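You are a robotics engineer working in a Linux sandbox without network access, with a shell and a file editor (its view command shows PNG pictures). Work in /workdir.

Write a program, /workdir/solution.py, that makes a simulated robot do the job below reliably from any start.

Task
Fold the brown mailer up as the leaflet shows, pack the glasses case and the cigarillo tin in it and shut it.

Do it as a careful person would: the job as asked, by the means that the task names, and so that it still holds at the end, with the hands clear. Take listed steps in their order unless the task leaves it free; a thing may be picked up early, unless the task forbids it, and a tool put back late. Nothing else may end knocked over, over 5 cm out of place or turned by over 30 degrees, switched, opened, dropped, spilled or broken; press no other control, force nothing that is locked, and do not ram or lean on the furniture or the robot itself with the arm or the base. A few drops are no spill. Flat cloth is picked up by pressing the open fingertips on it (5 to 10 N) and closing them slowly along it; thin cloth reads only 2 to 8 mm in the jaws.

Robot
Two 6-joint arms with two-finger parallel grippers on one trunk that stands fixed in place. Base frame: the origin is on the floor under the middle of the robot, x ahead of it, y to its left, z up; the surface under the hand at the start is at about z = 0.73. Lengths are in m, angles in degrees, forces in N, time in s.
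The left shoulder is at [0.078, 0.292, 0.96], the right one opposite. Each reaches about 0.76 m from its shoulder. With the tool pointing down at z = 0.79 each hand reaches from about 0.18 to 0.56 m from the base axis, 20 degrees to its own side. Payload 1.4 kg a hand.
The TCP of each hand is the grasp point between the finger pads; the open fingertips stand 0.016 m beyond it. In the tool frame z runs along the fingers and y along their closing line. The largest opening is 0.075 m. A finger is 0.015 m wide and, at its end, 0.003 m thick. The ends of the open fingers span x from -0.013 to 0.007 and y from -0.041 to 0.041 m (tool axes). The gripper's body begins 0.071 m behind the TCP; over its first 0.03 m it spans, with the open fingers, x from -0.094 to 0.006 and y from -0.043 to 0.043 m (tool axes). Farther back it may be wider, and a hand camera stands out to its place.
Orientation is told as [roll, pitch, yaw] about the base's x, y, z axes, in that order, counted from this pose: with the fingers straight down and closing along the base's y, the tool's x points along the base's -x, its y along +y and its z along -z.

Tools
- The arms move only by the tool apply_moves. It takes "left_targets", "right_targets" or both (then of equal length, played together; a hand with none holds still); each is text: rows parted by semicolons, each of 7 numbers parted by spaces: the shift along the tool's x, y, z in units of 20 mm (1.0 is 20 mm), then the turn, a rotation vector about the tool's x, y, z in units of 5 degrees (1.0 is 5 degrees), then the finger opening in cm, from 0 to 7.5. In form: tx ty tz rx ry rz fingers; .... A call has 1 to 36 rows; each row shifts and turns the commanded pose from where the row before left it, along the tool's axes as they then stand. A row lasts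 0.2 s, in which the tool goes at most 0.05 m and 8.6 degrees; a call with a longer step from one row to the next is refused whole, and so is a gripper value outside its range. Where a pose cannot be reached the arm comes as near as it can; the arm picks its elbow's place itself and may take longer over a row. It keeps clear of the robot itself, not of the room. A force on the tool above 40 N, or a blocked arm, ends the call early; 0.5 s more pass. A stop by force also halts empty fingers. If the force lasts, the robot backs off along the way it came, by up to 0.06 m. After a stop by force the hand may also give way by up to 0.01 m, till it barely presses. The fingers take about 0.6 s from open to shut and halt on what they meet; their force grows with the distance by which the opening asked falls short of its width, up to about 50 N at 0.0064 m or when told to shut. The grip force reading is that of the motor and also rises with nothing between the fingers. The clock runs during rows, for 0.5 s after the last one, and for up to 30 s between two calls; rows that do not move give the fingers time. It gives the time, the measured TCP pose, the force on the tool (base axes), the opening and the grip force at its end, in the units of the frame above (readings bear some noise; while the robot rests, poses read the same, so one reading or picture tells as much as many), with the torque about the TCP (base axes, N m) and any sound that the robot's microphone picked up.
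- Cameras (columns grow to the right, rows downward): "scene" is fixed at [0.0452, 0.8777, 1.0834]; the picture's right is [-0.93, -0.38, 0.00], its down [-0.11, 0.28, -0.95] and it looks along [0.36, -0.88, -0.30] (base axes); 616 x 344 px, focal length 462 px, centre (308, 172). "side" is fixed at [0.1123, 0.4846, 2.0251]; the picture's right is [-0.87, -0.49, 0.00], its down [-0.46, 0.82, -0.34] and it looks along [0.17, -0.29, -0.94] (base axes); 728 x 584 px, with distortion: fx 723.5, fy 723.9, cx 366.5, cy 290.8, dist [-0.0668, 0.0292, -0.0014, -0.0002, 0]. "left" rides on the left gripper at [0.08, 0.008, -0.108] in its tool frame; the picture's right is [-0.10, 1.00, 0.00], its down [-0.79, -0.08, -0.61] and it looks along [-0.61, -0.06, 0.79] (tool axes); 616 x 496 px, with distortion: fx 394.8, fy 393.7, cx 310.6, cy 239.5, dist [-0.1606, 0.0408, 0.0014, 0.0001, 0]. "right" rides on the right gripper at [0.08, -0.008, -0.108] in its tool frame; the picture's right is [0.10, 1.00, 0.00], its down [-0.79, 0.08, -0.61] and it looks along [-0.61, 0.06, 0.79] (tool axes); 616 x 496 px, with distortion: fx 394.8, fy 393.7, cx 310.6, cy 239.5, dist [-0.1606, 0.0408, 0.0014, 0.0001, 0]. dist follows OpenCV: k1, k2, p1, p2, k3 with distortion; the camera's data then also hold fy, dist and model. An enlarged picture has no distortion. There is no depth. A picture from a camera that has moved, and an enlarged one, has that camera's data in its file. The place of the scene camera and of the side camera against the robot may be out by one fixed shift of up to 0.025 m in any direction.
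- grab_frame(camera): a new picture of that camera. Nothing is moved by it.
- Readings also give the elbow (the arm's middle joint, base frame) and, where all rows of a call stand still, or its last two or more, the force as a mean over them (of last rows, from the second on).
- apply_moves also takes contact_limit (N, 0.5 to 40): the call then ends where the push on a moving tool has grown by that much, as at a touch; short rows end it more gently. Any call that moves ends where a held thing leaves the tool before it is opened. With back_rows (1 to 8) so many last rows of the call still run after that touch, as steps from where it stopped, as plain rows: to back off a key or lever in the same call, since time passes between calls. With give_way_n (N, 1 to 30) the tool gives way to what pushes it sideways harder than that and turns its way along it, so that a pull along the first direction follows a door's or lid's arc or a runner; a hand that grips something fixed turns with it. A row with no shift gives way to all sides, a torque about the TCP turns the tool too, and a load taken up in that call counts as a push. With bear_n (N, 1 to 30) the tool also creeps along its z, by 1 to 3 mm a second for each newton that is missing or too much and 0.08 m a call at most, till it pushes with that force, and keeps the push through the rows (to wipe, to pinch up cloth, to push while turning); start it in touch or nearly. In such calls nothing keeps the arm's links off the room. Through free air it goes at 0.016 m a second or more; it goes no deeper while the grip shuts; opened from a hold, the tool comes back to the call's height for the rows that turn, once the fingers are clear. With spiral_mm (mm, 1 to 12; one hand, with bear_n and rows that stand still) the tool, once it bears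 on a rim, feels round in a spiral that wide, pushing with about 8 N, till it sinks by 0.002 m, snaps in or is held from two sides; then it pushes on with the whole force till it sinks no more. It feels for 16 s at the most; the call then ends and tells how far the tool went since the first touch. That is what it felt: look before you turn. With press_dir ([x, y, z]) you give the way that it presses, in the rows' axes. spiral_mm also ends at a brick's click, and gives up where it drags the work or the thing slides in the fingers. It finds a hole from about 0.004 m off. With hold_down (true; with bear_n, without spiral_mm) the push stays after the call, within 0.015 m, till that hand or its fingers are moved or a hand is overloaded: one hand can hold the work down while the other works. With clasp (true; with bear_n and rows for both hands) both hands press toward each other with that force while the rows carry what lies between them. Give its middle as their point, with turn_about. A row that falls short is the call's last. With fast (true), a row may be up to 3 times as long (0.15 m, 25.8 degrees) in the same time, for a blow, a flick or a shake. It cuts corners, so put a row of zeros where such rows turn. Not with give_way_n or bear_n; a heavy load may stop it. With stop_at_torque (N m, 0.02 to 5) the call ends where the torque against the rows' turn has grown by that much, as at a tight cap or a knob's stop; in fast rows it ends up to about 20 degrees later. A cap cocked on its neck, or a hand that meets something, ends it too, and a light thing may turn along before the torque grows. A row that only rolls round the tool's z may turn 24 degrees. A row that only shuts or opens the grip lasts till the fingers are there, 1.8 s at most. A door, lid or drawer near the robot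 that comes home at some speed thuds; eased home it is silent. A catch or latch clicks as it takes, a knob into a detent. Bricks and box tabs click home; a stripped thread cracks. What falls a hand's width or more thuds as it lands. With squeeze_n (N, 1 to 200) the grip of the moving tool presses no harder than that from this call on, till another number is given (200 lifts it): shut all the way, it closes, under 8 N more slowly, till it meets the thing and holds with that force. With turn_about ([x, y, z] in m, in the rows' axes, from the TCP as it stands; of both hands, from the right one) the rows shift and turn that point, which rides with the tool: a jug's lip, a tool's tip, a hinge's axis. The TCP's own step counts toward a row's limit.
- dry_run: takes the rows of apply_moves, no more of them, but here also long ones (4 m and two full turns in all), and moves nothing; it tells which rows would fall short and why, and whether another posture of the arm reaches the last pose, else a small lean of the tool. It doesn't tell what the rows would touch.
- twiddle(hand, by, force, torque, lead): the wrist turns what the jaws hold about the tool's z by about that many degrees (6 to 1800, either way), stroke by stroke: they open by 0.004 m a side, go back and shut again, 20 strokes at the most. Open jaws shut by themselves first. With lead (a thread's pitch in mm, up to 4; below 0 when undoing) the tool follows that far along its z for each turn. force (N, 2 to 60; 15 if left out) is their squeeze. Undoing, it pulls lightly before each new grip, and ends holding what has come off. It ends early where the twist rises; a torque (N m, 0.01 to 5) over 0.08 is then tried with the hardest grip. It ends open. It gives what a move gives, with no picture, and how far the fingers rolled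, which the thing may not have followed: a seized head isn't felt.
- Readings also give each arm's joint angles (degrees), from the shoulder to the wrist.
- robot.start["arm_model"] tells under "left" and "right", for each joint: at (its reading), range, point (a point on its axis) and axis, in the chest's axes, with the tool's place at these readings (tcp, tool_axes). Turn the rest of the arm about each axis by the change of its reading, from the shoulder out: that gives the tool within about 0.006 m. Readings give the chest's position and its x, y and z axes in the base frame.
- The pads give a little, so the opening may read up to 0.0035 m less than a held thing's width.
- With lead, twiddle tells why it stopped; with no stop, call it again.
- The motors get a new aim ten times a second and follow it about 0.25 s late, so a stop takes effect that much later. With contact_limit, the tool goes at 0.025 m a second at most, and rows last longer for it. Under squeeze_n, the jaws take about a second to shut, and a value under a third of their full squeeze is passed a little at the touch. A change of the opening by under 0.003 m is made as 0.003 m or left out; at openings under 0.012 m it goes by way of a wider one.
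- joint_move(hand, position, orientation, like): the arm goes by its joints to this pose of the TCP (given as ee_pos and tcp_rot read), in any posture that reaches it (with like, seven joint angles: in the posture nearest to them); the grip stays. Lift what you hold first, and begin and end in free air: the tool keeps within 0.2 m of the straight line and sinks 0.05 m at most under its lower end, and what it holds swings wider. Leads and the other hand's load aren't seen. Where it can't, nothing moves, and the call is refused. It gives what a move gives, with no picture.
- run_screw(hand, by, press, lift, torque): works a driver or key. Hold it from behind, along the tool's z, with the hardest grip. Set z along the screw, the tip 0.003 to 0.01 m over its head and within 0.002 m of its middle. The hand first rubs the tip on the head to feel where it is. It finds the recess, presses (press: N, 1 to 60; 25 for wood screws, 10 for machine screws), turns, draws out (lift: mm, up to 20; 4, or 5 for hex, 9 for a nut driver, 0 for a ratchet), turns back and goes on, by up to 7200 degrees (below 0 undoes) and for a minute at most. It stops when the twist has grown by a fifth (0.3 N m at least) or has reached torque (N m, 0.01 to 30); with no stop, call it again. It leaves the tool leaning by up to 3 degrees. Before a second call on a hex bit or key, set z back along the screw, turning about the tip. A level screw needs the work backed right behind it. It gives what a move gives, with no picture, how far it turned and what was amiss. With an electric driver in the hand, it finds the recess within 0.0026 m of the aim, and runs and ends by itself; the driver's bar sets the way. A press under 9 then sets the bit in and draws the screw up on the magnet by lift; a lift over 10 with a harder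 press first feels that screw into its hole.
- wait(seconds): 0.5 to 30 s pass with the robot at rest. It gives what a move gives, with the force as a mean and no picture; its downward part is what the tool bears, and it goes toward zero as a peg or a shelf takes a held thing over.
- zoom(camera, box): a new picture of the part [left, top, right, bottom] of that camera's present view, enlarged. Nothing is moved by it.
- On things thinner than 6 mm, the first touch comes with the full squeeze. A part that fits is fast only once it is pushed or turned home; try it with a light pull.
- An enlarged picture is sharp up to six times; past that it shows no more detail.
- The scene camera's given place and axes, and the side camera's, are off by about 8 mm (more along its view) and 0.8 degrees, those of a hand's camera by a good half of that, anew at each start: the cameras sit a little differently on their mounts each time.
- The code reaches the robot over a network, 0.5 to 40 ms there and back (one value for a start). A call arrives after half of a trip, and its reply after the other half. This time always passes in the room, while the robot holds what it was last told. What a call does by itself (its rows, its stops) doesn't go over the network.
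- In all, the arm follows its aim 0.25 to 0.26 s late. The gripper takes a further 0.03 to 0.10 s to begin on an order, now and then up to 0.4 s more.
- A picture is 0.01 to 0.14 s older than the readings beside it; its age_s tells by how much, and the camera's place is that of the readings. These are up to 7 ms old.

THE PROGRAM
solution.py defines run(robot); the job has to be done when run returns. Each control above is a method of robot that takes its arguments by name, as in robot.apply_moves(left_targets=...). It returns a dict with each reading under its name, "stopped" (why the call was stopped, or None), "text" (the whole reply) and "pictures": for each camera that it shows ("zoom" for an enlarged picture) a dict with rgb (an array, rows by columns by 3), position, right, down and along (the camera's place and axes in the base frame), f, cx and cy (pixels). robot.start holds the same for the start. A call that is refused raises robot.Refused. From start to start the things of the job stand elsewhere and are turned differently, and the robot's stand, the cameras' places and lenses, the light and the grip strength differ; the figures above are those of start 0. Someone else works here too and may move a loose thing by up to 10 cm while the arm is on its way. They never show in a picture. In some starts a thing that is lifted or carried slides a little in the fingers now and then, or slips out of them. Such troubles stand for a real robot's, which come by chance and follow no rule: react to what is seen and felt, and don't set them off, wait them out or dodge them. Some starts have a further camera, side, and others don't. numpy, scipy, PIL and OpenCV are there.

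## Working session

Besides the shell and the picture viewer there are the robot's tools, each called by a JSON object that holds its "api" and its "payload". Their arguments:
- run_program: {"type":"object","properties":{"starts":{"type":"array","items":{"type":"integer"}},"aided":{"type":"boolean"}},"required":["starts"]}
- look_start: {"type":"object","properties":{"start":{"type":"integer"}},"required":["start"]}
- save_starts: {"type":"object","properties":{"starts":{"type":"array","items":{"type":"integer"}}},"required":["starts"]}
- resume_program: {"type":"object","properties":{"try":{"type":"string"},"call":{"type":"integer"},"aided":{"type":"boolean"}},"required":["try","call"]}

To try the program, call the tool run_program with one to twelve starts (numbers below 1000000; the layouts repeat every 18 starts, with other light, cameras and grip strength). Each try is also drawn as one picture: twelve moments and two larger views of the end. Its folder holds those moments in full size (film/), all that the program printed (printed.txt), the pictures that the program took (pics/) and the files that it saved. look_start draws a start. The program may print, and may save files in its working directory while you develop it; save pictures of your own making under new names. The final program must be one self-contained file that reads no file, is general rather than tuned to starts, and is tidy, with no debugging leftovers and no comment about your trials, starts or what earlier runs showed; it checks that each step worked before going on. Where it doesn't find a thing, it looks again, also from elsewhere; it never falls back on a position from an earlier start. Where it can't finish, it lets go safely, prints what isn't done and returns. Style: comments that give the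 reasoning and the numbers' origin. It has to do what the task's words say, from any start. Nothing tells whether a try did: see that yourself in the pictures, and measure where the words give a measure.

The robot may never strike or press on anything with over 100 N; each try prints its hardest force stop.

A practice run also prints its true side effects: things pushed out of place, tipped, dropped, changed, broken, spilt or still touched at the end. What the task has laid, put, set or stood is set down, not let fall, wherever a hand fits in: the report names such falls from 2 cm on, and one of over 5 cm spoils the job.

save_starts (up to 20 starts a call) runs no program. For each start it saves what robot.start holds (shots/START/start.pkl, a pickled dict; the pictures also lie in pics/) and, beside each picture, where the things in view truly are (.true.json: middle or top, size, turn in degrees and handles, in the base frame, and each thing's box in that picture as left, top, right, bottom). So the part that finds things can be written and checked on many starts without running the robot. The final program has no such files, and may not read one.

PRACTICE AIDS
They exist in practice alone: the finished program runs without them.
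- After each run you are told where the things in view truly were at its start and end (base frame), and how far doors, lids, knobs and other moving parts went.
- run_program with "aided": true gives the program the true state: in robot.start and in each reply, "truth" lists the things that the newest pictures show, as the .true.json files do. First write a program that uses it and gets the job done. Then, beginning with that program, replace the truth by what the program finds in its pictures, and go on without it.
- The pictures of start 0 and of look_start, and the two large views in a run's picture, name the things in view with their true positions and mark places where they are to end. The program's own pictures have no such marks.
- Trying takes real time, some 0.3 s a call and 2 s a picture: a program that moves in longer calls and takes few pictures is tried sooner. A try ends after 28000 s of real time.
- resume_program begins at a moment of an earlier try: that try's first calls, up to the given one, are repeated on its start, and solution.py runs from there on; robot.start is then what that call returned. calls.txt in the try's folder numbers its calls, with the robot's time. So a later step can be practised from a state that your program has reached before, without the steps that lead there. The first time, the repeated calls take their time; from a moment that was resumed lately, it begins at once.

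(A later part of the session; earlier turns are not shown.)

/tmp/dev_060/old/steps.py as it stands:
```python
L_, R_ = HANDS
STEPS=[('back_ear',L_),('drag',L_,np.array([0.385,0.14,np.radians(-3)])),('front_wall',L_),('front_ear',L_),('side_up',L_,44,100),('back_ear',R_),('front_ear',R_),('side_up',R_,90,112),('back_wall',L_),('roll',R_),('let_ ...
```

```bash
cd /workdir; cat dev/steps.py
```

```text
# ---------------------------------------------------------------- the steps

# How a side wall stands after a failed roll (sprung back, or down but not clicked), and the lid once the hand has left it.
WALL_STATES = {h: [{'outer' + n: a, 'top' + n: b, 'inner' + n: c} for a, b, c in ((52, 52, 62), (90, 70, 110))] for h, n in LETTER.items()}
LID_STATES = [{'lid': 91, 'flap': 88}, {'lid': 55, 'flap': 57}]


class Job(Bench):
    """A crease keeps about 0.56 of the angle to which it was bent and held, so 90 degrees take some 155."""

    def edge_lift(self, P, R):
        """Way points that lift a flat panel by friction, one open finger's pad pressed against its cut edge: near, bite, lift, off."""
        c, e, L = P.hinge, P.e, P.length
        need = MOMENT * P.width / L
        # Friction (0.5) must carry the lift with some to spare. A side panel gets less, or its other creases would buckle.
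        press, full, top = (min(1 + 3.7 * need, 14), 25, 50) if len(P.names) == 1 else (5, 0, 70)
        press *= 1 + 0.1 * min(self.slips, 2)

        def at(r, z, force=(0, 0, 0)):
            return self.way(c + e * r + UP * z, R, 7.5, force, np.sign(R[:, 1] @ e))

        lift = []
        for deg in range(5, top + 1, 5):
            r, t = rise(e, deg)
            lift.append(at(L * r @ e, L * r[2], t * need * min(1, deg / 20) - r * press * min(1, 1 - (deg - full) / 150)))
        bite = [at(L + 6, 0, -3 * UP), at(L, 0, -4.5 * e - 1.5 * UP), at(L, 0, -press * e)]
        return [at(L + 7, 30), at(L + 6, 8)], bite, lift, [at(L * r @ e + 10, L * r[2] + 2), at(L + 9, L * 0.6)]

    def raise_edge(self, h, P, R):
        """Leaves the panel standing some 17 degrees high, enough to get a finger behind it."""
        near = self.edge_lift(P, R)[0]
        self.travel(h, near[0])
        self.move({h: near[1:]}, 0.012)
        self.look()
        near, bite, lift, off = self.edge_lift(P, R)
        self.move({h: near[1:]})
        self.settle(h)
        self.move({h: bite[:1]}, 0.004)
        high = np.clip((self.arm[h].true()[0] - bite[0].p)[2], -0.002, 0.005)  # the fingertip has felt where the table is
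        bite, lift = [[w._replace(p=w.p + UP * high) for w in ways] for ways in (bite, lift)]
        self.move({h: bite[1:2]}, 0.003)
        self.work(h, bite[2:] + lift, 0.005)
        self.work(h, off, 0.01)
        self.look(3, **{P.names[0]: 18})
        if self.angle(*P.names) < 8:
            self.slips += 1
            raise Halt('the panel did not come up')
        self.slips, holder = 0, self.arm[OTHER[h]]
        if np.linalg.norm((holder.true()[0] - holder.aim.p)[:2]) > 0.012:  # jolted out of place, it would be in the panel's way
            self.move({OTHER[h]: [slack(holder.aim), slack(holder.aim, 0.012), slack(holder.aim), holder.aim]}, 0.01)

    def push(self, hinge, e, length, deg, need, R, grip, drop=12, press=2.2):
        """The outer finger's pad against the back of a panel that stands at deg, overlapping its edge by drop mm.

        While the panel is low, the finger also presses toward the crease so as not to slip off."""
        r, t = rise(e, deg)
        across = np.cross(e, UP)
        down = unit(R[:, 2] - across * (R[:, 2] @ across))
        tip = r * length + down * min(drop, length * r[2] - 4) if down @ t < 0 else r * (length - drop)
        force = need * (t - r * np.interp(deg, (20, 45, 90), (press, 0.6 * press, 0)))
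        return self.way(hinge + UP * 1.5 + tip - t * 1.5, R, grip, force, np.sign(R[:, 1] @ e))

    def push_over(self, h, P, R, ways, step, rest):
        """Gets behind the panel, raising it first if it lies flat, and pushes it along ways(), which starts from its angle."""
        lies_flat = self.angle(*P.names) < 10
        if lies_flat:
            self.raise_edge(h, P, R)
        path = ways()
        first = self.nudged(path[0], P.e * 10)
        if lies_flat:
            self.move({h: [slack(first, 0.02)]}, 0.015)
        else:
            self.travel(h, slack(first, 0.02))
        self.move({h: [first]}, 0.007)  # slowly: this ends 4 mm above the table
        self.work(h, path, step, rest)
        return path

    def crease_flat(self, h, panel, attitude, options, top, spots, enough=0.015, **also):
        """Folds a panel of the flat blank over to top degrees. An option is (place, lean along the crease, tilt, opening)."""
        name = panel(options[0]).names[0]

        def over(o, start):
            P = panel(o)
            need = MOMENT * P.width / (P.length - 8)
            # The front wall's flat ears land on the side panels at the end and have to bend too.
            last, press = (2.6, 1.6) if name == 'front' else (1, 2)
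            return [self.push(P.hinge, P.e, P.length, deg, need * np.interp(deg, (start, start + 18, 130, 150), (0.3, 1, 1, last)),
                              attitude(o, o[2]), o[3], press=press) for deg in np.linspace(start, top, 24)]

        def plan(o):
            near, bite, lift, _ = self.edge_lift(panel(o), attitude(o, 7))
            return [near[1], bite[2], lift[-1]] + few(over(o, 20))

        o = self.pair(h, options, plan, spots, [n for n in ('bearL', 'bearR') if n != name], enough, **{name: top})
        self.push_over(h, panel(o), attitude(o, 7), lambda: over(o, self.angle(name)), 0.007, 20 if name == 'front' else 12)
        back = [slack(w) for w in over(o, 0.6 * top - 15)[::-4]]
        self.work(h, back + [slack(back[-1], 0.04)], 0.015)
        self.look(3, **{name: 86}, **also)
        if self.angle(name) > 100:  # it has caught on the holding hand
            self.lift_off(OTHER[h], 0.09)
            self.look(3, 10, **{name: 86})

    def back_ear(self, h):
        s = SIDE[h]
        self.crease_flat(h, lambda o: Flap(['bear' + LETTER[h]], np.array([o[0], s * 95, 0]), s * V, 54.3, 62),
                         lambda o, tilt: lean(0, o[1], -s * tilt), list(product([88], (0, 12, 24, 36), (10, 25, 40), [3])),
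                         150, [(30, -s * 20), (30, -s * 50), (10, -s * 50)])

    def front_wall(self, h):
        """The hand pushes as nearly in line with the holding one as room allows, or it would turn the blank."""
        s = SIDE[h]
        self.crease_flat(h, lambda o: Flap(['front'], np.array([-59, s * o[0], 0]), -U, 68, 190),
                         lambda o, tilt: turn(V, -tilt) @ lean(s * 90, 0, -s * o[1]),
                         [(v, roll, 7, 5) for v in (26, 33, 40, 48, 58) for roll in (24, 30)],
                         157, [(28, 0)], 0.005, fearL=-16, fearR=-16)

    def on_panel(self, name, uv, along, edge, grip, force=(0, 0, 0), tip=None, **folds):
        """The jaws astride a panel, folded as given: fingertips at uv, fingers along and straight edge facing these ways of the blank."""
        R, t = self.panel(name, **folds)
        z = unit(along)
        x = unit(edge - z * (z @ edge))
        return self.way(R @ [*uv, 0] + t, R @ np.column_stack([x, np.cross(z, x), z]), grip, force, tip=tip)

    def front_ear(self, h):
        """Grips the ear of the standing front wall and turns it in.

        An option is (slant, how far the hand is turned at first, further slant that it takes on to reach the end)."""
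        s, name = SIDE[h], 'fear' + LETTER[h]

        def at(o, deg, grip=0, wall=91, lag=0):  # a little inward: any pull outward would undo the front wall's crease
            slant = o[0] + np.interp(deg - lag - ear, (7, 45), (0, o[2]))
            return self.on_panel(name, (-99, s * 132), turn(UP, s * slant) @ U, -s * V, grip, **{'front': wall, name: deg})

        def astride(o, deg, wall, spare=0, push=0):
            """The hand is turned to o[1] already; its nearer pad lies spare mm from the end of the ear, which stands at deg."""
            w, behind = at(o, o[1], 0, wall, o[1] - deg), np.radians(o[1] - deg)
            pad = 54 * np.sin(behind) + 1.5 + spare  # from where the jaws will shut
            grip = min(7.5, 4 + (o[1] - ear) * 0.07, pad / 5 if push else 7.5)
            off = w.R[:, 1] * np.sign(w.R[:, 1] @ (at(o, o[1] - 10, 0, wall, o[1] - 10 - deg).p - w.p))
            shift = w.R[:, 0] * max(0, 48 - 54 * np.cos(behind)) + off * (pad - grip * 5) - UP * 10
            return Way(w.p + shift / 1000, w.R, grip, np.r_[-off * push, np.cross(w.R @ TIP, -off * push) * 0.5])

        def open_round(o):
            return astride(o, ear, self.angle('front'), np.interp(o[1] - ear, (0, 35), (18, 7)))

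        def drawn(o):
            return [astride(o, deg, 91, 0, 2.5) for deg in np.arange(o[1] - 26, ear - 4, -7)[::-1]]

        ear = self.angle(name)
        options = [(slant, ear + ahead, more) for more in (0, 7, 13) for ahead in (0, 20, 35, 50, 62, 72) for slant in (0, -15, 15)]
        o = self.pair(h, options, lambda o: [open_round(o)] + drawn(o)[::-3] + [at(o, deg) for deg in (max(o[1], 20), 90, 120, 153)],
                      [(30, -s * 20), (30, -s * 50), (10, -s * 50)], **{name: 153})
        self.travel(h, slack(open_round(o), 0.05))
        self.look()
        ear = self.angle(name)
        ways = [open_round(o)] + drawn(o)
        self.move({h: ways[:1]})
        self.move({h: ways[1:] + [at(o, o[1], ways[-1].grip), at(o, o[1])]}, 0.01, rest=2, squeeze_n=20)
        self.gripped(h, 0.003, 0.015)  # the ear may still lie slantwise in the jaws
        self.move({h: [at(o, deg) for deg in np.arange(153, o[1], -8)[::-1]]}, deg=8.3, rest=12)
        self.move({h: [at(o, deg) for deg in range(140, 89, -10)] + [at(o, 90, 2)]}, rest=1)
        self.lift_off(h, 0.05)
        self.look(3, **{name: 85})

    def inner_hinge(self, h, u, outer, hook):
        """Where the inner wall turns, with the hook's bend shared alike by the two creases of the top strip."""
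        e = SIDE[h] * V
        return U * u + e * 98.2 + rise(e, outer)[0] * 68.1 + rise(e, outer + hook / 2)[0] * 6.7

    def side_up(self, h, outer, hook):
        """Creases a side: the outer wall up to one angle, then the hook (top strip and inner wall) over to the other."""
        s, n = SIDE[h], LETTER[h]
        P = Flap(['top' + n, 'inner' + n], np.array([-5, s * 170, 0]), s * V, 68.3, 112)

        def path(o):
            now = self.angle('outer' + n), max(self.angle(*P.names), 18)
            keys = [now, (5, 45), (0.3 * outer, 55), (0.55 * outer, 55), (0.83 * outer, 55), (outer, 65), (outer, 90), (outer, hook)]
            return [self.push(self.inner_hinge(h, -5, A, K), s * V, 65.3, A + K, 1.8, lean(0, o[0], -s * o[1]),
                              np.interp(A + K, (20, 60), (4.5, 3)), 15, 1.5) for A, K in via(np.maximum(keys, now), 29)]

        def plan(o):
            near, bite, lift, _ = self.edge_lift(P, lean(0, o[0], -s * 7))
            return [near[1], bite[2], lift[-1]] + few(path(o))

        o = self.pair(h, list(product((0, 12, 24, 36), (15, 30))), plan, [(10, -s * 30), (10, -s * 55), (-12, -s * 20), (-12, -s * 45)])
        ways = self.push_over(h, P, lean(0, o[0], -s * 7), lambda: path(o), 0.01, 8)
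        self.work(h, [slack(w, 0.003) for w in ways[:12:-3]] + [slack(ways[13], 0.05)], 0.015)
        self.world.expect(3, **{'inner' + n: 8})
        self.look(3, **{'outer' + n: 0.54 * outer, 'top' + n: 0.43 * hook})

    def back_wall(self, h, upright):
        """Swings the back wall up by its ear, as far as the hand can pitch in one stroke. Once it is upright, the hand keeps it there."""
        s, g, start = SIDE[h], OTHER[h], self.angle('back')

        def stroke(pitch):
            end = min(94, start + 48 - pitch)
            return [self.on_ear(h, deg, 48 - end + deg, 0, -UP * np.interp(deg, (55, 90), (0, 6))) for deg in np.linspace(start, end, 9)], end

        pitches = [p for p in (-20, -12, -4, 4, 12, 20) if p > min(start - 56, 19)]
        if self.anchor and self.holding(g):
            pitch = self.best(h, pitches, lambda p: few(stroke(p)[0], 3), enough=0.003)
        else:
            pitch = self.pair(h, pitches, lambda p: few(stroke(p)[0], 3), [(-10, -s * 10), (10, -s * 20), (-20, -s * 30)], back=90)
            self.anchor, self.laid = (g, self.arm[g].aim), self.place
        if np.linalg.norm(stroke(pitch)[0][0].p - self.arm[h].aim.p) > 0.03:
            self.travel(h, slack(stroke(pitch)[0][0], 0.045)._replace(grip=4))
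            self.look()
        ways, end = stroke(pitch)
        self.move({h: [slack(ways[0])._replace(grip=3)]}, 0.015)
        self.move({h: [slack(ways[0])]}, rest=2, squeeze_n=50)
        self.gripped(h, 0.003)
        # The higher the lid is off the table, the nearer the mailer can come to where the last steps need it.
        final = FINAL_PLACE + U * np.clip(self.laid[0] - FINAL_PLACE[0], 0, 0.01)
        self.place = self.laid + (final - self.laid) * np.interp(start, (3, 17), (0, 1))
        if not self.in_place((1.2, 1.2, 2)):  # each stroke turns it by 2 degrees, which does no harm
            hold, was = self.arm[g].aim, self.world.pose
            self.lift_off(g, 0.02)
            self.slide({h: self.on_ear(h, start, 48 - end + start, 0, -2 * UP), g: self.arm[g].aim})
            hold = self.carried(hold, was, self.place)
            self.anchor = g, hold
            self.move({g: [slack(hold), hold]}, 0.01)
            self.look(8, 5, back=start)
            ways = stroke(pitch)[0]
        self.move({h: ways}, rest=3)
        if end > 88:
            self.move({h: [self.on_ear(h, 91, min(48, 139 - end), 0, -10 * UP)]})
            self.look(3, 5, back=89)
            if self.angle('back') > upright:
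                self.anchor = h, self.arm[h].aim
                return self.lift_off(g, 0.11)
        back = ways[::-1][:1 + int(8 * 24 / (end - start))]
        self.move({h: back + [slack(back[-1])._replace(grip=3)]}, rest=1)
        self.look(3, back=0.37 * end)

    def heel(self, h, z, grip, down=0):
        """At a pitch of 47 degrees the gripper's heel reaches a side wall's ridge while the fingers still pinch its foot."""
        return self.way((-36, SIDE[h] * 94.8, z), lean(0, 47), grip, -down * UP, tip=HEEL)

    def press_home(self, h):
        """Pinches a rolled wall, which brings its tabs over their slots, and presses on its ridge, harder by steps."""
        arm = self.arm[h]
        for z, squeeze in ((83, 35), (81, 50), (78, 50), (84, 50), (80, 50)):  # the tabs may drag on the floor: then lower and harder
            self.move({h: [self.heel(h, z, 1.6), self.heel(h, z + 4, 0)]}, rest=5, squeeze_n=squeeze)
            if not 0.004 < arm.opening < 0.0105:  # two walls and an ear are 9 mm
                continue
            for level, down in ((77, 0), (75, 1), (73, 3), (73, 8), (73, 13), (73, 18)):
                self.move({h: [self.heel(h, level, 0, down)]}, 0.005, rest=1, squeeze_n=5)  # a light pinch keeps the tabs in line
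                if arm.felt > (21 if 'click' in self.heard else 29):  # well under the robot's stop at 40 N
                    break
            self.move({h: [self.heel(h, 78, 0)]}, 0.005, rest=1)
            self.move({h: [self.heel(h, 78, 1.6)]}, rest=1)
            if 'click' in self.heard:
< truncated lines 255-380 >
...ck(self.taken_from, 0.03)]})
        return o[1:]

    def pack(self, name):
        """Lays the thing lengthwise on what is in the box already, in the very middle: the wings come down 10 mm from its ends."""
        h, size = 'right', GOODS[name][0]
        arm, wide = self.arm[h], size[1] * 100 + 0.7
        level = TABLE + 2 * HALF + sum(GOODS[n][0][2] for n in self.packed)
        high, off = TABLE + 0.095 - level, 0  # the walls are 68 mm high

        def put(slant, grip=0, up=0):
            """The hand leans 9 degrees to the front, or its wrist would touch the lid; that lowers the thing's front edge by 4 mm."""
            at, D = np.r_[self.to_base([10, -1000 * off, 0])[:2], level + 0.004], turn(self.world.frame()[0] @ V, -9)
            w = self.jaws(np.r_[at[:2], self.world.pose[2] + np.pi / 2], at[2], 0, slant, grip)
            return Way(at + D @ (w.p - at) + UP * up, D @ w.R, grip)

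        self.park('left')
        gripped_at, slant = self.pick_up(h, name, lambda slant: [put(slant, wide, high), put(slant, wide)])
        droop = size[0] / 2 * np.sin(np.radians(slant - gripped_at))
        high += droop
        self.travel(h, self.nudged(put(slant, 0, high), [-45, -200, 0]))
        self.look()
        self.gripped(h, size[1])
        self.move({h: [self.nudged(put(slant, 0, high), -25 * U), put(slant, 0, high)]})
        self.settle(h)
        off = self.in_jaws(h, name, gripped_at)
        self.move({h: [put(slant, 0, high - 0.01)]})
        self.settle(h)
        self.move({h: [put(slant, 0, 0.012 + droop)]}, 0.012)
        if (arm.true()[0] - arm.aim.p)[2] > 0.015:
            raise Halt('the %s does not go into the box' % name)
        arm.load = None
        self.move({h: [put(slant, 0, -0.002)]}, 0.008, rest=1, squeeze_n=8)
        self.move({h: [put(slant, wide)]}, rest=2)
        self.move({h: [put(slant, wide, high), self.nudged(put(slant, wide, high), [-20, -20, 10])]})
        if not self.inside(name, self.look(3)):
            raise Lost('the %s is not in the box' % name)
        self.packed.append(name)

    def inside(self, name, views):
        """Whether some view shows 15 square cm of that thing's colour through the box's mouth."""
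        for view in views:
            Rc, eye, _ = self.world.camera(view, self.world.x)
            mouth = np.array([self.to_base([u, v, 68]) for u, v in ((-59, -92), (59, -92), (59, 92), (-59, 92))])
            C = (mouth - eye) @ Rc
            if C[:, 2].min() > 0.02:
                shown = cv2.fillConvexPoly(np.zeros_like(view.hidden), view.pix(C).astype(np.int32), 1) & coloured(view, name)
                if shown.sum() * (C[:, 2].mean() / view.f[0]) ** 2 > 0.0015 * 0.5:
                    return True
        return False

    def flap(self, h):
        """Bends the flap to about 105 degrees only: its spring against the front wall is what keeps the lid shut."""
        s = SIDE[h]

        def at(o, deg, grip=0, pull=0, lid=0):
            D = turn(UP, s * o[0])
            return self.on_panel('flap', (241.5 + 22, s * 45), D @ -U, D @ V * s, grip, pull * U, TIP, lid=lid, flap=deg)

        def path(o):
            start = self.angle('flap')
            return [at(o, deg, 0, np.interp(deg - start, (0, 15), (0, 2.2))) for deg in np.linspace(start, o[1], 15)]

        def astride(grip, back=0):
            w = at(o, self.angle('flap'), grip, 0, self.angle('lid'))
            return w._replace(p=w.p - w.R[:, 2] * back)

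        o = self.pair(h, [(slant, top) for top in (104, 94, 84) for slant in (90, 78, 66)], lambda o: few(path(o)),
                      [(-59, -s * 30), (-59, -s * 50)], enough=0.004, flap=105, lid=3)
        self.travel(h, astride(4, 0.06))
        self.look()
        self.move({h: [astride(4)]}, 0.02)
        self.settle(h)
        self.move({h: [astride(0)]}, rest=2, squeeze_n=50)
        self.gripped(h, 0.003)
        self.work(h, path(o), 0.02, rest=8)
        self.work(h, [at(o, deg) for deg in np.linspace(o[1], 0.56 * o[1], 7)[1:]], 0.02)
        self.let_go(h, 3, 0.06)
        self.world.expect(3, lid=0)
        self.look(3, flap=0.55 * o[1])

    def wing(self, h):
        """One finger pushes the wing round, then the jaws pinch it against the lid, so that it stays past 90 degrees.

        An option is (yaw, roll, how much less the hand rolls at first, where the wrist is near its stop)."""
        s, name = SIDE[h], 'wing' + LETTER[h]

        def at(o, deg, need=0, off=0, grip=7.5):
            """The front finger's innermost corner on the wing's outer face; the lid gives by 3 degrees a newton."""
            lid = self.angle('lid') + 3 * need * np.cos(np.radians(deg))
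            R, t = self.panel(name, lid=lid, **{name: deg})
            hand = lean(s * o[0], 0, -s * (o[1] - np.interp(deg, (20, 90), (o[2], 0))))
            tip = TIP + [-0.005 * s * np.sign(hand[1, 0]), -np.sign(hand[0, 1]) * grip / 200, 0]
            spot = [187, s * (87.5 + np.interp(deg, (140, 175), (44, 30))), -np.interp(deg, (0, 90), (6, 1.5)) - off]
            return self.way(R @ spot + t, hand, grip, R @ [0, s * 0.15 * (deg < 100), 1] * need, tip=tip)

        def plan(o):
            return [beside(o)] + [at(o, deg, 3.2) for deg in (0, 50, 90, 125)] + [at(o, 175, 0, 0, 0.6)]

        def beside(o):
            return self.nudged(at(o, self.angle(name), 0, 14), s * 40 * V)

        options = [(*o, less) for less in (0, 12, 24) for o in ((90, 45), (90, 38), (-90, 75), (-90, 68), (90, 32), (-90, 62))]
        o = self.pair(h, options, plan, [(-59, -s * 30), (-59, -s * 50), (-59, s * 25)], ('flap',), 0.01, **{name: 160})
        self.travel(h, beside(o))
        self.look()
        start = self.angle(name)
        self.move({h: [at(o, start, 0, 14)]})
        ways = [at(o, deg, np.interp(deg - start, (0, 15), (1, 3.2))) for deg in np.linspace(start, 125, 20)]
        ways += [at(o, deg, need, 0, grip) for deg, need, grip in via([(130, 3.2, 7), (145, 3, 3.5), (160, 1, 1.8), (175, 0, 0.6)], 10)]
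        self.work(h, ways, 0.01)
        self.move({h: [ways[-1]._replace(grip=0)]}, rest=10, squeeze_n=12)
        back = [at(o, deg, 0, 3, grip) for deg, grip in via([(160, 2.5), (135, 5), (110, 7), (85, 7.5)], 7)]
        self.work(h, back + [self.nudged(back[-1], s * 40 * V)], 0.025)
        self.world.expect(3, lid=self.angle('lid'))
        self.look(3, **{name: 98})

    def on_lid(self, h, roll, lid, flap, pitch, r, spare, back, down):
        """One fingertip on the flap, r from its crease, the other on the lid or spare short of it, pushing back and down so hard."""
        (A, a), (B, b) = [self.panel(n, lid=lid, flap=flap) for n in ('lid', 'flap')]
        hinge, front, across = A @ [127, 0, -1.5] + a, B @ [241.5 + r, -SIDE[h] * 20, -1.5] + b, turn(V, -pitch) @ U
        span = min((hinge - front) @ A[:, 2] / (across @ A[:, 2]) + spare, 75)
        return self.way(front + across * span / 2, turn(V, -pitch) @ lean(-SIDE[h] * 90, 0, -SIDE[h] * roll), span / 10, U * back - UP * down)

    def reopen(self, h, spots):
        """A lid that has been down yields too easily for its flap to be curled: shut fingers under the flap's end bend it back."""
        def path(o):
            end = rise(U, self.angle('lid') + 90)[0] * 114.5 + rise(U, self.angle('lid', 'flap') + 90)[0] * 61
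            start, R = np.degrees(np.arctan2(end[2], -end[0])), turn(V, -o[0]) @ lean(-SIDE[h] * 90, 0, -SIDE[h] * o[1])
            return [self.push(np.array([56, 0, 68]), -U, np.linalg.norm(end), deg, 1.5, R, 0, 18, 0.5)
                    for deg in np.linspace(start, start + self.angle('lid') + 32, 20)]

        o = self.pair(h, list(product((40, 30), (15, 30))), lambda o: few(path(o)), spots, press=13)
        self.travel(h, self.nudged(path(o)[0], [-25, 0, -5]))
        ways = path(o)
        self.move({h: ways}, 0.015, rest=10)
        self.move({h: [self.nudged(ways[-1], [-130, 0, -20])]})
        self.look(5, 10, lid=4, flap=self.angle('flap'))

    def shut(self, h):
        """Curls the flap under until it rests on the wings, brings the lid down so that all three enter the box, and presses it home."""
        s = SIDE[h]

        def path(o):
            """The forces are those of the two creases on the fingers. The front finger guides the flap in from just over the front wall."""
            lid, flap, pitch = self.angle('lid'), self.angle('flap'), o[1]
            keys = [(lid, flap, pitch, 42, 26, 0, 0), (lid + 7, flap + 16, pitch, 42, 22, 0, 2), (lid + 10, 90, pitch, 40, 18, 1.2, 4.5),
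                    (lid + 11, 105, pitch, 38, 16, 2.6, 6), (lid + 12, 117, pitch - 3, 38, 14, 4, 6.5),
                    (lid + 15, 117, pitch - 6, 38, 0, 3.5, 7), (max(26, lid + 19), 117, pitch - 7, 38, 0, 2.5, 7.5),
                    (38, 117, -6, 38, 0, 3.5, 7.5), (46, 117, -3, 40, 0, 4, 8), (54, 117, 5, 41, 0, 4, 7.5), (62, 117, 14, 40, 0, 3, 7),
                    (70, 115, 18, 32, 0, 1.5, 7)]
            return [self.on_lid(h, o[0], *k) for k in via(keys, 3 * len(keys) - 2)]

        def press(lid, r, pitch, grip, force):
            """The rear finger alone, square on the lid at r from its crease; a push along the lid would make it slide."""
            R, t = self.panel('lid', lid=lid)
            return self.way(R @ [127 + r, -s * 20, -1] + t, turn(V, -pitch) @ lean(-s * 90, 0, -s * o[0]), grip, force * R[:, 2], s)

        o, ridge = (20, 0), [(-25, -s * 95.5)]
        if 15 < self.angle('lid') < 65:
            self.reopen(h, ridge)
        if self.angle('lid') < 65:
            o = self.pair(h, [(roll, pitch) for pitch in (0, 8, 16) for roll in (20, 30)],
                          lambda o: [slack(path(o)[0], 0.025)] + few(path(o), 7), ridge, press=13)
            self.travel(h, slack(path(o)[0], 0.025))
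            self.look()
            ways = path(o)
            self.move({h: ways[:13]}, 0.01, rest=1)
            self.move({h: ways[13:16]}, 0.01, rest=4, squeeze_n=14)  # the jaws must hold the corner before the lid goes on
            down = [press(*k) for k in via([(74, 64, 12, 6.5, 8), (80, 64, 4, 7.5, 9), (91, 64, -4, 7.5, 11)], 7)]
            self.move({h: ways[16:] + down}, 0.01, rest=6)
            self.move({h: [slack(down[-1], up) for up in (0, 0.05)]})
            self.look(5, 8, LID_STATES[1:], **LID_STATES[0])
            if self.angle('lid') < 65:
                raise Halt('the lid sprang open')
        w = press(90, 98, 0, 0, 9)
        self.travel(h, slack(w, 0.05))
        self.move({h: [slack(w), w]}, 0.012, rest=12)
        self.move({h: [slack(w), slack(w, 0.1)]})
        self.look(3, 8, LID_STATES[1:], **LID_STATES[0])

    def steps(self):
        """What is to be done, how, how to tell that it is, and the creases that a failed attempt may have left anywhere."""
        L, R = HANDS

        def crease(what, act, least, *names, also=(), states=()):
            return what, act, lambda: self.angle(*names) >= least, names + also, states

        return [
            ('find the mailer', self.calibrate, lambda: self.table is not None, ()),
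            crease('fold the left back ear', lambda: self.back_ear(L), 65, 'bearL'),
            ('slide the mailer within reach', self.bring_near, lambda: self.place is not None and self.in_place(1.5), ()),
            crease('fold the right back ear', lambda: self.back_ear(R), 65, 'bearR'),
            crease('raise the front wall', lambda: self.front_wall(L), 84, 'front', also=('fearL', 'fearR')),
            crease('fold the left front ear', lambda: self.front_ear(L), 72, 'fearL', also=('front',)),
            crease('crease the left side', lambda: self.side_up(L, 44, 100), 55, 'outerL', 'topL', 'innerL'),
            crease('fold the right front ear', lambda: self.front_ear(R), 72, 'fearR', also=('front',)),
            crease('crease the right side', lambda: self.side_up(R, 90, 112), 80, 'outerR', 'topR', 'innerR'),
            ('raise the back wall and roll the right side', self.first_side, lambda: R in self.rolled,
             ('back', 'outerR', 'topR', 'innerR'), WALL_STATES[R]),
            ('roll the left side', lambda: self.roll(L), lambda: L in self.rolled, ('outerL', 'topL', 'innerL'), WALL_STATES[L]),
            *[('pack the ' + n, lambda n=n: self.pack(n), lambda n=n: n in self.packed, ()) for n in GOODS],
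            crease('fold the flap', lambda: self.flap(R), 42, 'flap', also=('lid',)),
            crease('fold the right wing', lambda: self.wing(R), 88, 'wingR', also=('lid',)),
            crease('fold the left wing', lambda: self.wing(L), 88, 'wingL', also=('lid',)),
            crease('shut the lid', lambda: self.shut(L), 87, 'lid', also=('flap',), states=LID_STATES)]

    def hands_off(self, hands=HANDS):
        """Frees the hands and raises them; a thing that is still in the jaws is first put back."""
        for h in hands:
            arm = self.arm[h]
            if arm.load and arm.opening > 0.03:
                self.move({h: [slack(arm.aim, max(0, TABLE + 0.115 - arm.aim.p[2]))]}, 0.012)  # out of the box
                self.travel(h, slack(self.taken_from, 0.03))
                self.move({h: [self.taken_from]}, 0.008, rest=1)
            arm.load = None
            if (arm.aim.p + arm.aim.R @ TIP)[2] < TABLE + 0.2:
                self.let_go(h, max(arm.aim.grip, 3) if arm.aim.grip else max(arm.opening * 100 + 0.7, 3), 0.04)

    def recover(self, trouble, creases, states):
        if self.anchor:
            h, hold = self.anchor
            self.move({h: [hold]}, 0.01)
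            self.hands_off([OTHER[h]])
        else:
            self.hands_off()
        self.world.expect(15, **{n: self.angle(n) for n in creases})
        if self.anchor or not isinstance(trouble, Lost):
            return self.look(8, others=states)
        if self.table is not None:
            for h in HANDS:
                self.park(h)
            self.survey()

    def attempt(self, what, act, done, creases, states=()):
        """Up to four tries at one step, each from what is seen after the last."""
        trouble = None
        for _ in range(4):
            try:
                if trouble:
                    self.recover(trouble, creases, states)
                    trouble = None
                if not (done() or self.anchor or self.in_place(3)) and self.angle('lid') < 20:
                    self.drag()
                if not done():
                    act()
                if done():
                    return
            except (Halt, self.robot.Refused) as error:
                trouble = error
        raise Halt(trouble or 'it does not stay')


def run(robot):
    job = Job(robot)
    todo = job.steps()
    try:
        while todo:
            job.attempt(*todo[0])
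            todo.pop(0)
    except Halt as why:
        print('Not done: %s (%s).' % (', '.join(step[0] for step in todo), why))
    try:
        job.hands_off()
        for h in HANDS:
            job.park(h)
    except (Halt, robot.Refused) as why:
        print('The hands could not be parked (%s).' % why)
```

```bash
cd /workdir; sed -n 253,382p dev/steps.py
```

```text
            self.move({h: [self.heel(h, 78, 1.6)]}, rest=1)
            if 'click' in self.heard:
                return

    def roll(self, h):
        """Rolls a side wall over its two ears with the corner in the open jaws, pinches it, and presses its tabs home."""
        s, n = SIDE[h], LETTER[h]
        e, outer, hook = s * V, self.angle('outer' + n), self.angle('top' + n, 'inner' + n)
        pinched = outer + hook > 240

        def at(u, pitch, v, z, tilt, grip, inward, down):
            return self.way((u, s * v, z), lean(0, pitch, -s * tilt), grip, -e * inward - UP * down, s)

        def swing(o):
            """The inner finger leads the hook over the ears, the outer one brings the wall up behind it."""
            ways, low = [], min(outer, 60)
            for a in np.linspace(low - 10, 82, 14):
                k, r, need = [np.interp(a, (low, low + 17, 82), x) for x in ((hook, hook + 8, max(70, hook + 8)), (22, 22, 28), (0.3, 2, 2.7))]
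                along, t = rise(e, a + k)
                p = self.inner_hinge(h, 0, a, 10) + UP * 1.5 + along * r - t * 1.5
                span = np.clip(p[2] - 30, 0, 42)
                ways.append(at(*o, p @ e + span, p[2] - span, 45, span / 7, -need * t @ e, -need * t[2]))
            return ways

        def close(o):
            keys = [(*o, 47, 45, 6, 2.5, 2), (*o, 48, 30, 5.4, 3, 2.5), (*o, 47, 15, 4.8, 3, 3),
                    (22, 44, 43, 5, 4, 2.5, 4), (26, 47, 36, 0, 3.2, 2, 4), (26, 47, 30, 0, 2.4, 1, 2)]
            return [at(u, pitch, 99.7, *k) for u, pitch, *k in via(keys, 16)]

        def plan(o):
            return few(swing(o), 3) * (not pinched) + few(close(o), 3) + [self.heel(h, 70, 0, 14)]

        options = [(15, 40), (20, 46), (5, 32)]
        if self.rolled:  # the pinch jolts the holding hand, whose reading must stay under the robot's stop
            o = self.pair(h, options, plan, [(-10, -s * 30), (-10, -s * 50), (10, -s * 40)], LID, press=11)
        else:  # the other hand holds the back wall
            o = self.best(h, options, plan, off=LID)
        self.travel(h, slack(self.heel(h, 150, 3) if pinched else swing(o)[0], 0.02))
        self.look()
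        self.heard = ''
        try:
            self.move({h: [self.heel(h, 86, 3)] if pinched else swing(o) + close(o)}, 0.01)
            self.press_home(h)
            self.let_go(h)
        finally:
            if 'click' in self.heard:
                self.world.lock(*[k + n for k in ('outer', 'top', 'inner', 'fear', 'bear')])
                self.rolled.append(h)
                self.anchor = None
        if h in self.rolled:
            self.look(5)
        else:
            self.world.expect(3, **{'fear' + n: 88, 'bear' + n: 88})
            self.look(5, 8, WALL_STATES[h][1:], **WALL_STATES[h][0])

    def first_side(self):
        for upright in np.linspace(86, 76, 9):  # the ear may slip in the jaws: a new grip is tried before making do with less
            if self.holding('left') and self.angle('back') > 75:
                break
            self.back_wall('left', upright)
        else:
            raise Halt('the back wall does not stay up')
        self.roll('right')
        if self.rolled:
            self.let_go('left')
            self.world.expect(2, back=89)
            self.look(3, bearL=self.angle('bearL'))

    def jaws(self, pose, floor, end, slant, grip):
        """Across a thing that lies so, slanting toward one end so that the box's walls are missed; the tips 3 mm above its floor."""
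        R = rotmat(UP * (pose[2] + np.pi * end)) @ lean(0, slant)
        return Way([*pose[:2], floor + 0.003] + unit(R[:, 0] * [1, 1, 0]) * 0.002 - R @ (TIP + [0.005, 0, 0]), R, grip)

    def spot(self, h, name, floor, was):
        """Where the hand's camera sees the thing, the same way round as it was."""
        now = find_goods(self.world, [self.view(h)], name, floor)
        if now is None:
            raise Lost('the %s is not where it was' % name)
        return now - UP * np.pi * np.round((now[2] - was[2]) / np.pi)

    def in_jaws(self, h, name, slant):
        """How far the held thing has slid away from the camera. Its height is left free, so its width tells how near it is."""
        view, R = self.view(h), lean(0, slant)
        seen = [rays[own] for rays, own in outlines(view, name)]
        if not seen:
            raise Lost('the %s is not in the hand' % name)
        eye = R @ (view.p + self.world.x[self.world.at[h + ' cam'][:3]] - TIP - [0.005, 0, 0])
        meant = np.array([0.002, 0, 0, -0.003])
        slid = fit_block(name, max(seen, key=len), R @ view.R, eye, view.f[0], meant, [0.02, 0.002, 0.03, 0.005])[0] - meant[0]
        return np.clip(slid, -0.04, 0.04) if abs(slid) > 0.008 else 0  # less is within the error of this measure

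    def pick_up(self, h, name, put):
        """Grips the thing in its middle and lifts it a little. Gives the hand's slant, and the slant that it needs at the box.

        The two differ only where the trunk leaves no other way; the thing then levels itself as it is set down."""
        if name not in self.goods:
            raise Lost('the %s is not to be seen' % name)

        def pick(o):
            return self.jaws(self.goods[name], floor, o[0], o[1], 7.5)

        def vantage(slant):
            """From 11 cm the camera sees both ends, and the more upright the better."""
            R = self.jaws(self.goods[name], floor, o[0], slant, 0).R
            return Way([*self.goods[name][:2], floor + 0.02] - R @ [-0.035, 0, 0.11], R, 7.5)

        for _ in range(4):  # until it is still seen, from just above, where the hand has gone for it
            on_board = name in self.board and np.linalg.norm((self.goods[name] - self.board[name])[:2]) < 0.03
            floor = TABLE + BOARD * on_board
            options = [(end, slant - less, slant) for less in (0, 8, 15) for slant in (22, 27, 32, 40) for end in (0, 1)]
            o = self.best(h, options, lambda o: [pick(o)] + put(o[2]), enough=0.008)
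            self.travel(h, vantage(self.best(h, (0, 10, 20, 30, 40), lambda slant: [vantage(slant)], off=NAMES)))
            was, self.goods[name] = self.goods[name], self.spot(h, name, floor, self.goods[name])
            if (np.abs(self.goods[name] - was) < [0.02, 0.02, 0.2]).all():
                self.travel(h, slack(pick(o), 0.03))
                self.settle(h)
                near = self.spot(h, name, floor, self.goods[name])
                if (np.abs(near - self.goods[name]) < [0.02, 0.02, 0.2]).all():
                    break
                self.goods[name] = near
        else:
            raise Lost('the %s does not stay where it is seen' % name)
        self.move({h: [pick(o)]}, 0.008)
        self.taken_from = pick(o)._replace(grip=0)
        self.move({h: [self.taken_from]}, rest=4, squeeze_n=25)
        self.gripped(h, GOODS[name][0][1])
        self.arm[h].load = name
        self.move({h: [slack(self.taken_from, 0.03)]})
        return o[1:]
```

```bash
cd /workdir; cat dev/job.py
```

```text
# ---------------------------------------------------------------- looking, holding and sliding

LETTER = {'left': 'L', 'right': 'R'}
LID = ('lid', 'flap', 'wingL', 'wingR')
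MOMENT = 1.26  # N mm with which a crease resists, per mm of its length, from the force readings while folding
FINAL_PLACE = np.array([0.378, 0.17, 0])  # from here both arms reach round the standing lid, and clear the trunk at the rolls
Choice = namedtuple('Choice', 'room option hold')
Flap = namedtuple('Flap', 'names hinge e length width')  # a panel to lift: creases, a point on them, its direction when flat


def lean(yaw=0, pitch=0, roll=0):
    """Hand attitude in the box frame; pitch points the fingers toward the lid, roll toward the left."""
    return turn(U, roll) @ turn(V, -pitch) @ turn(UP, yaw) @ R0


def rise(e, deg):
    """The direction of a panel that lay along e and has risen by deg, and the way in which it folds on."""
    t = np.radians(deg)
    return e * np.cos(t) + UP * np.sin(t), UP * np.cos(t) - e * np.sin(t)


def few(ways, n=5):
    return [ways[i] for i in np.linspace(0, len(ways) - 1, n).round().astype(int)]


def via(keys, n):
    """n rows evenly along a table of key values."""
    keys = np.array(keys, float)
    return np.column_stack([np.interp(np.linspace(0, len(keys) - 1, n), range(len(keys)), k) for k in keys.T])


class Bench(Rig):
    """What the steps share: finding things, and one hand holding the mailer while the other works."""

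    def __init__(self, robot):
        super().__init__(robot)
        self.goods, self.packed, self.rolled, self.slips = {}, [], [], 0
        self.place = self.laid = self.table = self.board = self.taken_from = None
        self.anchor = None  # a hand and its hold that must stay: until a side is locked, a raised lid would tip the mailer back

    def angle(self, *names):
        return sum(self.world.angles()[n] for n in names)

    def panel(self, name, **folds):
        """The axes and the shift that take a point of the flat blank to where it is on this panel, folded so."""
        Rs, ts = fold({**self.world.angles(), **folds})
        return Rs[NAMES.index(name)], ts[NAMES.index(name)] * 1000

    def look(self, slid=1.5, sd=8, others=(), **folds):
        """Updates the estimate, given that the mailer may have slid by some mm and that these creases should stand so.

        others lists different ways in which they may have come to stand."""
        world, views = self.world, [self.view(h) for h in HANDS] + [self.close_up()]
        for view, name in product(views, [arm.load for arm in self.arm.values() if arm.load]):
            view.hidden |= cv2.dilate(coloured(view, name), np.ones((15, 15)))
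        world.expect(sd, **folds)
        x, P, doubted, fits = world.x, world.P, world.doubted, []
        for mm in (slid, 20):
            world.x, world.P, world.doubted = x.copy(), P.copy(), doubted
            world.drift(mm)
            world.update(views, others)
            fits.append((world.match(views) - 0.03 * len(fits), world.x, world.P))
            if fits[0][0] > 0.8:
                break
        share, world.x, world.P = max(fits, key=lambda f: f[0])
        if share < 0.55:
            world.x, world.P, world.doubted = x, P, doubted
            raise Lost('the mailer is not where it was')
        return views

    def survey(self):
        """Finds the mailer and the goods from above, trying other vantage points if one of them does not show."""
        views, world = [], self.world
        x, P, doubted = world.x.copy(), world.P.copy(), world.doubted
        for spots in ([(0.33, 0.33, -0.12, 1.04, 20), (0.26, 0.33, -0.12, 0.97, 0)],
                      [(0.40, 0.45, -0.30, 1.02, 25), (0.30, 0.18, -0.35, 1.0, 10)]):
            for ahead, left, right, z, pitch in spots:
                self.move({h: [Way(np.array([ahead, y, z]), lean(0, pitch), 0)] for h, y in zip(HANDS, (left, right))}, 0.04, 8, rest=2)
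                views += [self.view(h) for h in HANDS]
            views.append(self.view('scene'))
            world.x, world.P, world.doubted = x.copy(), P.copy(), doubted
            world.locate(views)
            seen = {n: find_goods(world, views, n, TABLE + BOARD) for n in GOODS if n not in self.packed}
            self.goods.update({n: pose for n, pose in seen.items() if pose is not None})
            if world.match(views) > 0.55 and all(pose is not None for pose in seen.values()):
                break
        if world.match(views) < 0.55:
            world.x, world.P, world.doubted = x, P, doubted
            raise Lost('the mailer is not to be seen')
        return views

    def calibrate(self):
        """Looks at the flat blank from three attitudes of each hand, which tells the joints' errors apart; maps the table."""
        views = self.survey()
        self.move({'left': [Way(np.array([0.27, 0.5, 0.98]), lean(30), 7.5)], 'right': [Way(np.array([0.3, -0.35, 0.98]), R0, 7.5)]}, 0.04, 8)
        for h, s in SIDE.items():
            arm, home, errors = self.arm[h], self.arm[h].aim, []
            for u, v, z, yaw, tilt in ((60, 100, 150, 0, 0), (30, 120, 100, -55, 20), (60, 60, 100, 50, 10)):
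                p = self.to_base([u, s * v, z])
                out = (p - arm.kin.pt[0]) * [1, 1, 0]
                tilt += max(0, np.linalg.norm(out) - 0.42) * 200  # farther out, the hand has to lean to reach
                R = turn(np.cross(out, UP), tilt) @ lean(np.degrees(np.arctan2(out[1], out[0])) + s * yaw)
                self.move({h: [Way(p, R, 7.5)]}, 0.04, 8, rest=2)
                views.append(self.view(h))
                self.world.update(views[-1:])
                errors.append(views[-1].mount_error(arm.opening))
                if self.world.match(views[-1:]) < 0.5:
                    raise Lost('the mailer is not where it was')
            errors = [e for e in errors if e is not None]
            if errors:
                self.world.observe(self.world.at[h + ' cam'][:3], np.median(errors, 0), 0.0005)
            self.move({h: [home]}, 0.04, 8)
        self.table = self.world.free_table(views)
        self.board = dict(self.goods)

    def places(self):
        """Where the unfolded mailer could lie clear of other things, beginning near the middle of where both arms have room."""
        if self.rolled:
            return [FINAL_PLACE + V * 0.01]
        Rs, ts = fold(self.world.angles())
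        rim = np.einsum('nij,nj->ni', Rs[EDGE_PANEL], EDGE_AT) + ts[EDGE_PANEL]
        rim = rim[rim[:, 0] > -0.065]  # the front wall may overhang the table
        margin = np.where(np.abs(rim[:, 1]) > 0.225, 0.022, 0.012)  # a finger must fit beside a flat side panel

        def crowding(pose, part=slice(None)):
            room = sample(self.table, cell(rim[part] @ rotmat(UP * pose[2]).T + [*pose[:2], 0])[None])[0]
            return np.maximum(margin[part] - room, 0).max() + (room == 0).mean()

        def cost(pose):
            """On the way, the near half may pass over the table's edge."""
            on_way = max(crowding(self.world.pose + (pose - self.world.pose) * t, rim[:, 0] > 0) for t in (0.4, 0.6, 0.8))
            return np.linalg.norm((pose - FINAL_PLACE + UP * 0.02) * [1, 0.6, 0.15]) + 12 * crowding(pose) + 2 * on_way

        poses = [min(np.array(list(product(np.arange(0.33, 0.421, 0.005), y + np.array([0, 0.01, 0.02]), [heading]))), key=cost)
                 for y, heading in product(np.arange(0.1, 0.26, 0.03), np.radians([-16, -11, -6, -2, 3, 8]))]
        poses.sort(key=cost)
        return [pose for pose in poses if crowding(pose) < crowding(poses[0]) + 0.005]

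    def in_place(self, slackness=1):
        return self.place is None or (np.abs(self.world.pose - self.place) < np.array([0.007, 0.012, 0.055]) * slackness).all()

    def holding(self, h):
        return self.arm[h].aim.force.any()

    def on_front_wall(self, w):
        return self.packed and self.to_box(w.p)[0] < -50

    def lift_off(self, h, by=0.04):
        aim = self.arm[h].aim
        if self.on_front_wall(aim) or self.anchor and self.anchor[0] == h == 'left':
            self.let_go(h, 3, 0.05)
        else:
            self.move({h: [slack(aim), slack(aim, by)]})

    def let_go(self, h, grip=4, by=0.08):
        """Opens the jaws, draws the hand back along its fingers as far as there is room, and raises them over the walls."""
        w = slack(self.arm[h].aim)._replace(grip=grip)
        self.move({h: [slack(self.arm[h].aim), w]}, rest=1)

        def out(d):
            back = w._replace(p=w.p - w.R[:, 2] * d)
            return [back, slack(back, max(0, TABLE + 0.1 - (back.p + back.R @ TIP)[2]))]

        need = min(0, self.room(h, [w]) - 0.003)
        self.move({h: out(self.best(h, np.linspace(by, 0, 4), out, -2, need))})

    def park(self, h):
        if self.holding(h):
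            self.lift_off(h)
        self.travel(h, Way(np.array([0.3, 0.42 if h == 'left' else -0.25, 0.97]), lean(-SIDE[h] * 55), 7.5))  # facing the mailer

    def holds(self, h, spots, press):
        """Ways to hold the mailer: shut fingers pressing on its floor or on a side wall's ridge, or a grip on its front wall."""
        s = SIDE[h]
        if abs(spots[0][1]) > 90:
            return [self.way((u, v, 71), lean(0, pitch, -s * roll), 0, -press * UP) for u, v in spots for pitch in (0, 15) for roll in (50, 58)]
        if self.packed:
            return [self.way((u, v, 46), lean(yaw, 0, -s * roll), 0, -6 * UP) for u, v in spots for roll in (25, 40, 10) for yaw in (90, -90)]
        leans = [(0, 10, 20), (0, 25, 35), (-30, 20, 30), (-60, 10, 20), (-60, 20, 35), (0, 10, 45), (-30, 35, 20),
                 (-30, 30, 45), (-90, 0, 45), (30, 25, 30), (0, 45, 15), (0, 25, 20), (-30, 20, 15), (0, 25, 5)]
        return [self.way((u, v, 3), lean(s * yaw, pitch, -s * roll), 0, -press * UP) for u, v in spots for yaw, pitch, roll in leans]

    def carried(self, w, start, end):
        """The way point moved along with the mailer from one pose to another."""
        D = rotmat(UP * (end[2] - start[2]))
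        return Way([*end[:2], 0] + D @ (w.p - [*start[:2], 0]), D @ w.R, w.grip, np.r_[D @ w.force[:3], D @ w.force[3:]])

    def hold(self, h, w):
        planned = self.world.pose
        if self.holding(h):
            self.lift_off(h)
        if self.room(h, [slack(w, 0.03), w]) < 0.005:
            self.park(OTHER[h])
        self.travel(h, slack(w, 0.045)._replace(grip=3) if self.on_front_wall(w) else slack(w, 0.03))
        self.look()
        w = self.carried(w, planned, self.world.pose)
        if self.on_front_wall(w):
            self.move({h: [slack(w)._replace(grip=3)]}, 0.015)
            self.move({h: [slack(w)]}, rest=2, squeeze_n=50)
        elif self.packed:  # the ridge is only 7 mm wide
            self.move({h: [slack(w, 0.005)]}, 0.015)
            self.settle(h, 0.001)
        self.move({h: [slack(w), w]}, 0.01)

    def choose(self, h, options, plan, holds, off, enough, folds):
        """The option for hand h and the hold for the other that leave the most room, or the first that leave enough."""
        stages = [{}] + [{n: deg * k for n, deg in folds.items()} for k in np.linspace(0.12, 1, 8) if folds]
        clear = []
        for w in holds:
            body = self.sweep(OTHER[h], [w])
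            if body.spare > 0:
                upper = body.true[(body.true[:, 2] > TABLE + 0.03) & (np.linalg.norm(body.true[:, :3] - w.p, axis=1) > 0.025)]
                if all(self.world.off_card(upper, NAMES[2 if self.packed else 1:], **f) > 0.002 for f in stages):
                    clear.append((w, body))
        best = Choice(-0.006, None, None)
        for option in options if clear else ():
            mine = self.sweep(h, plan(option), off)
            for w, body in clear if mine.spare > best.room else ():
                best = max(best, Choice(min(mine.spare, body.spare + 0.005, gap(mine, body), enough), option, w), key=lambda c: c.room)
            if best.room >= enough:
                break
        return best

    def pair(self, h, options, plan, spots, off=(), enough=0.015, press=16, **folds):
        """Picks an option for hand h and takes a hold near one of the spots with the other, moving the mailer if they lack room.

        folds tells how far the work will swing its panels, which the holding hand must keep clear of. A press of 16 N
        keeps the blank from turning, and leaves room under the robot's stop at 40 N for the joints' friction."""
        g = OTHER[h]
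        if self.holding(h):
            self.lift_off(h)
        now = self.arm[g].aim
        if self.holding(g) and np.linalg.norm(self.to_box(now.p + now.R @ TIP)[:2] - spots, axis=1).min() < 15:
            for option in options[:9]:
                if self.room(h, plan(option), off=off) > 0.006:
                    return option

        def choice(pose, enough):
            with self.world.supposing(pose):
                return self.choose(h, options, plan, self.holds(g, spots, press), off, enough, folds)

        best = choice(self.world.pose, enough)
        if best.room < 0.001 and self.place is not None and not self.anchor and self.angle('lid') < 20:
            place = roomiest(self.places(), lambda pose: choice(pose, 0.006).room, best.room + 0.003, 0.005)
            if place is not None:
                self.place = place
                self.drag()
                best = choice(self.world.pose, enough)
        if best.option is None:
            raise Halt('there is no room for both arms')
        self.hold(g, best.hold)
        return best.option

    def work(self, h, ways, step, rest=0):
        """Hand h pushes along these way points while the holding hand leans against each push; the table takes the rest."""
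        ways, hold = fill(self.arm[h].aim, ways, step, 7), self.arm[OTHER[h]].aim
        pushes = [w.force[:3] * [1, 1, 0] for w in ways]
        forces = [-0.8 * f + hold.force[:3] * UP if self.packed else -0.55 * f - UP * np.clip(1.9 * np.linalg.norm(f), 16, 27)
                  for f in pushes]
        self.move({h: ways, OTHER[h]: [bearing(hold, f) for f in forces]}, 0.05, 8, rest=rest)

    def on_ear(self, h, wall, pitch, grip=0, force=(0, 0, 0)):
        """Astride the standing back ear, with the back wall risen by so many degrees."""
        r, t = rise(U, wall)
        return self.way([59, SIDE[h] * 95, 1.5] + r * 33 + t * 26, lean(0, pitch), grip, force)

    def slide(self, ways):
        """Moves the hands so that the mailer comes to its place. The left one grips it, and drags it with a newton or two."""
        now, left, pull = self.world.pose, self.arm['left'], (self.place - self.world.pose) * [1, 1, 0]
        pull *= (1 + 0.4 * len(self.packed)) / max(np.linalg.norm(pull), 0.01)
        ways['left'] = bearing(ways['left'], ways['left'].force[:3] + pull)
        self.move({h: [self.carried(w, now, p) for p in np.linspace(now, self.place, 5)] for h, w in ways.items()}, 0.012, 3)
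        self.world.x[self.world.at['box']] = self.place + (left.true()[0] - left.aim.p) * [1, 1, 0]

    def drag(self):
        """Slides the mailer to its place: by the left back ear while that is free, else by the front wall."""
        h = 'left'
        self.park('right')
        if self.holding(h):
            self.lift_off(h)

        def handle(o, grip=0):
            if self.rolled:
                return self.way((-59, 30, 46), lean(o[1], 0, -o[0]), grip, -UP)
            return self.on_ear(h, self.angle('back'), o[0], grip, -UP)

        o = self.best(h, list(product((0, 12, 24, -12, 36), (90, -90))),
                      lambda o: [self.carried(handle(o), self.world.pose, p) for p in np.linspace(self.world.pose, self.place, 5)])
        self.travel(h, slack(handle(o, 4), 0.045))
        self.look()
        self.move({h: [slack(handle(o, 4))]}, 0.015)
        self.move({h: [slack(handle(o))]}, rest=2, squeeze_n=50)
        self.gripped(h, 0.003)
        self.slide({h: handle(o)})
        self.let_go(h, by=0.05)
        self.look(8)

    def bring_near(self):
        if self.place is None:
            self.place = self.places()[0]
        if not self.in_place(1.5):
            self.drag()

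    def gripped(self, h, width, more=0.005):
        """The pads give by up to 3.5 mm, but empty jaws read under 1 mm."""
        if not max(width - 0.006, 0.0008) < self.arm[h].opening < width + more:
            raise Halt('the %s hand has missed its grip' % h)
```

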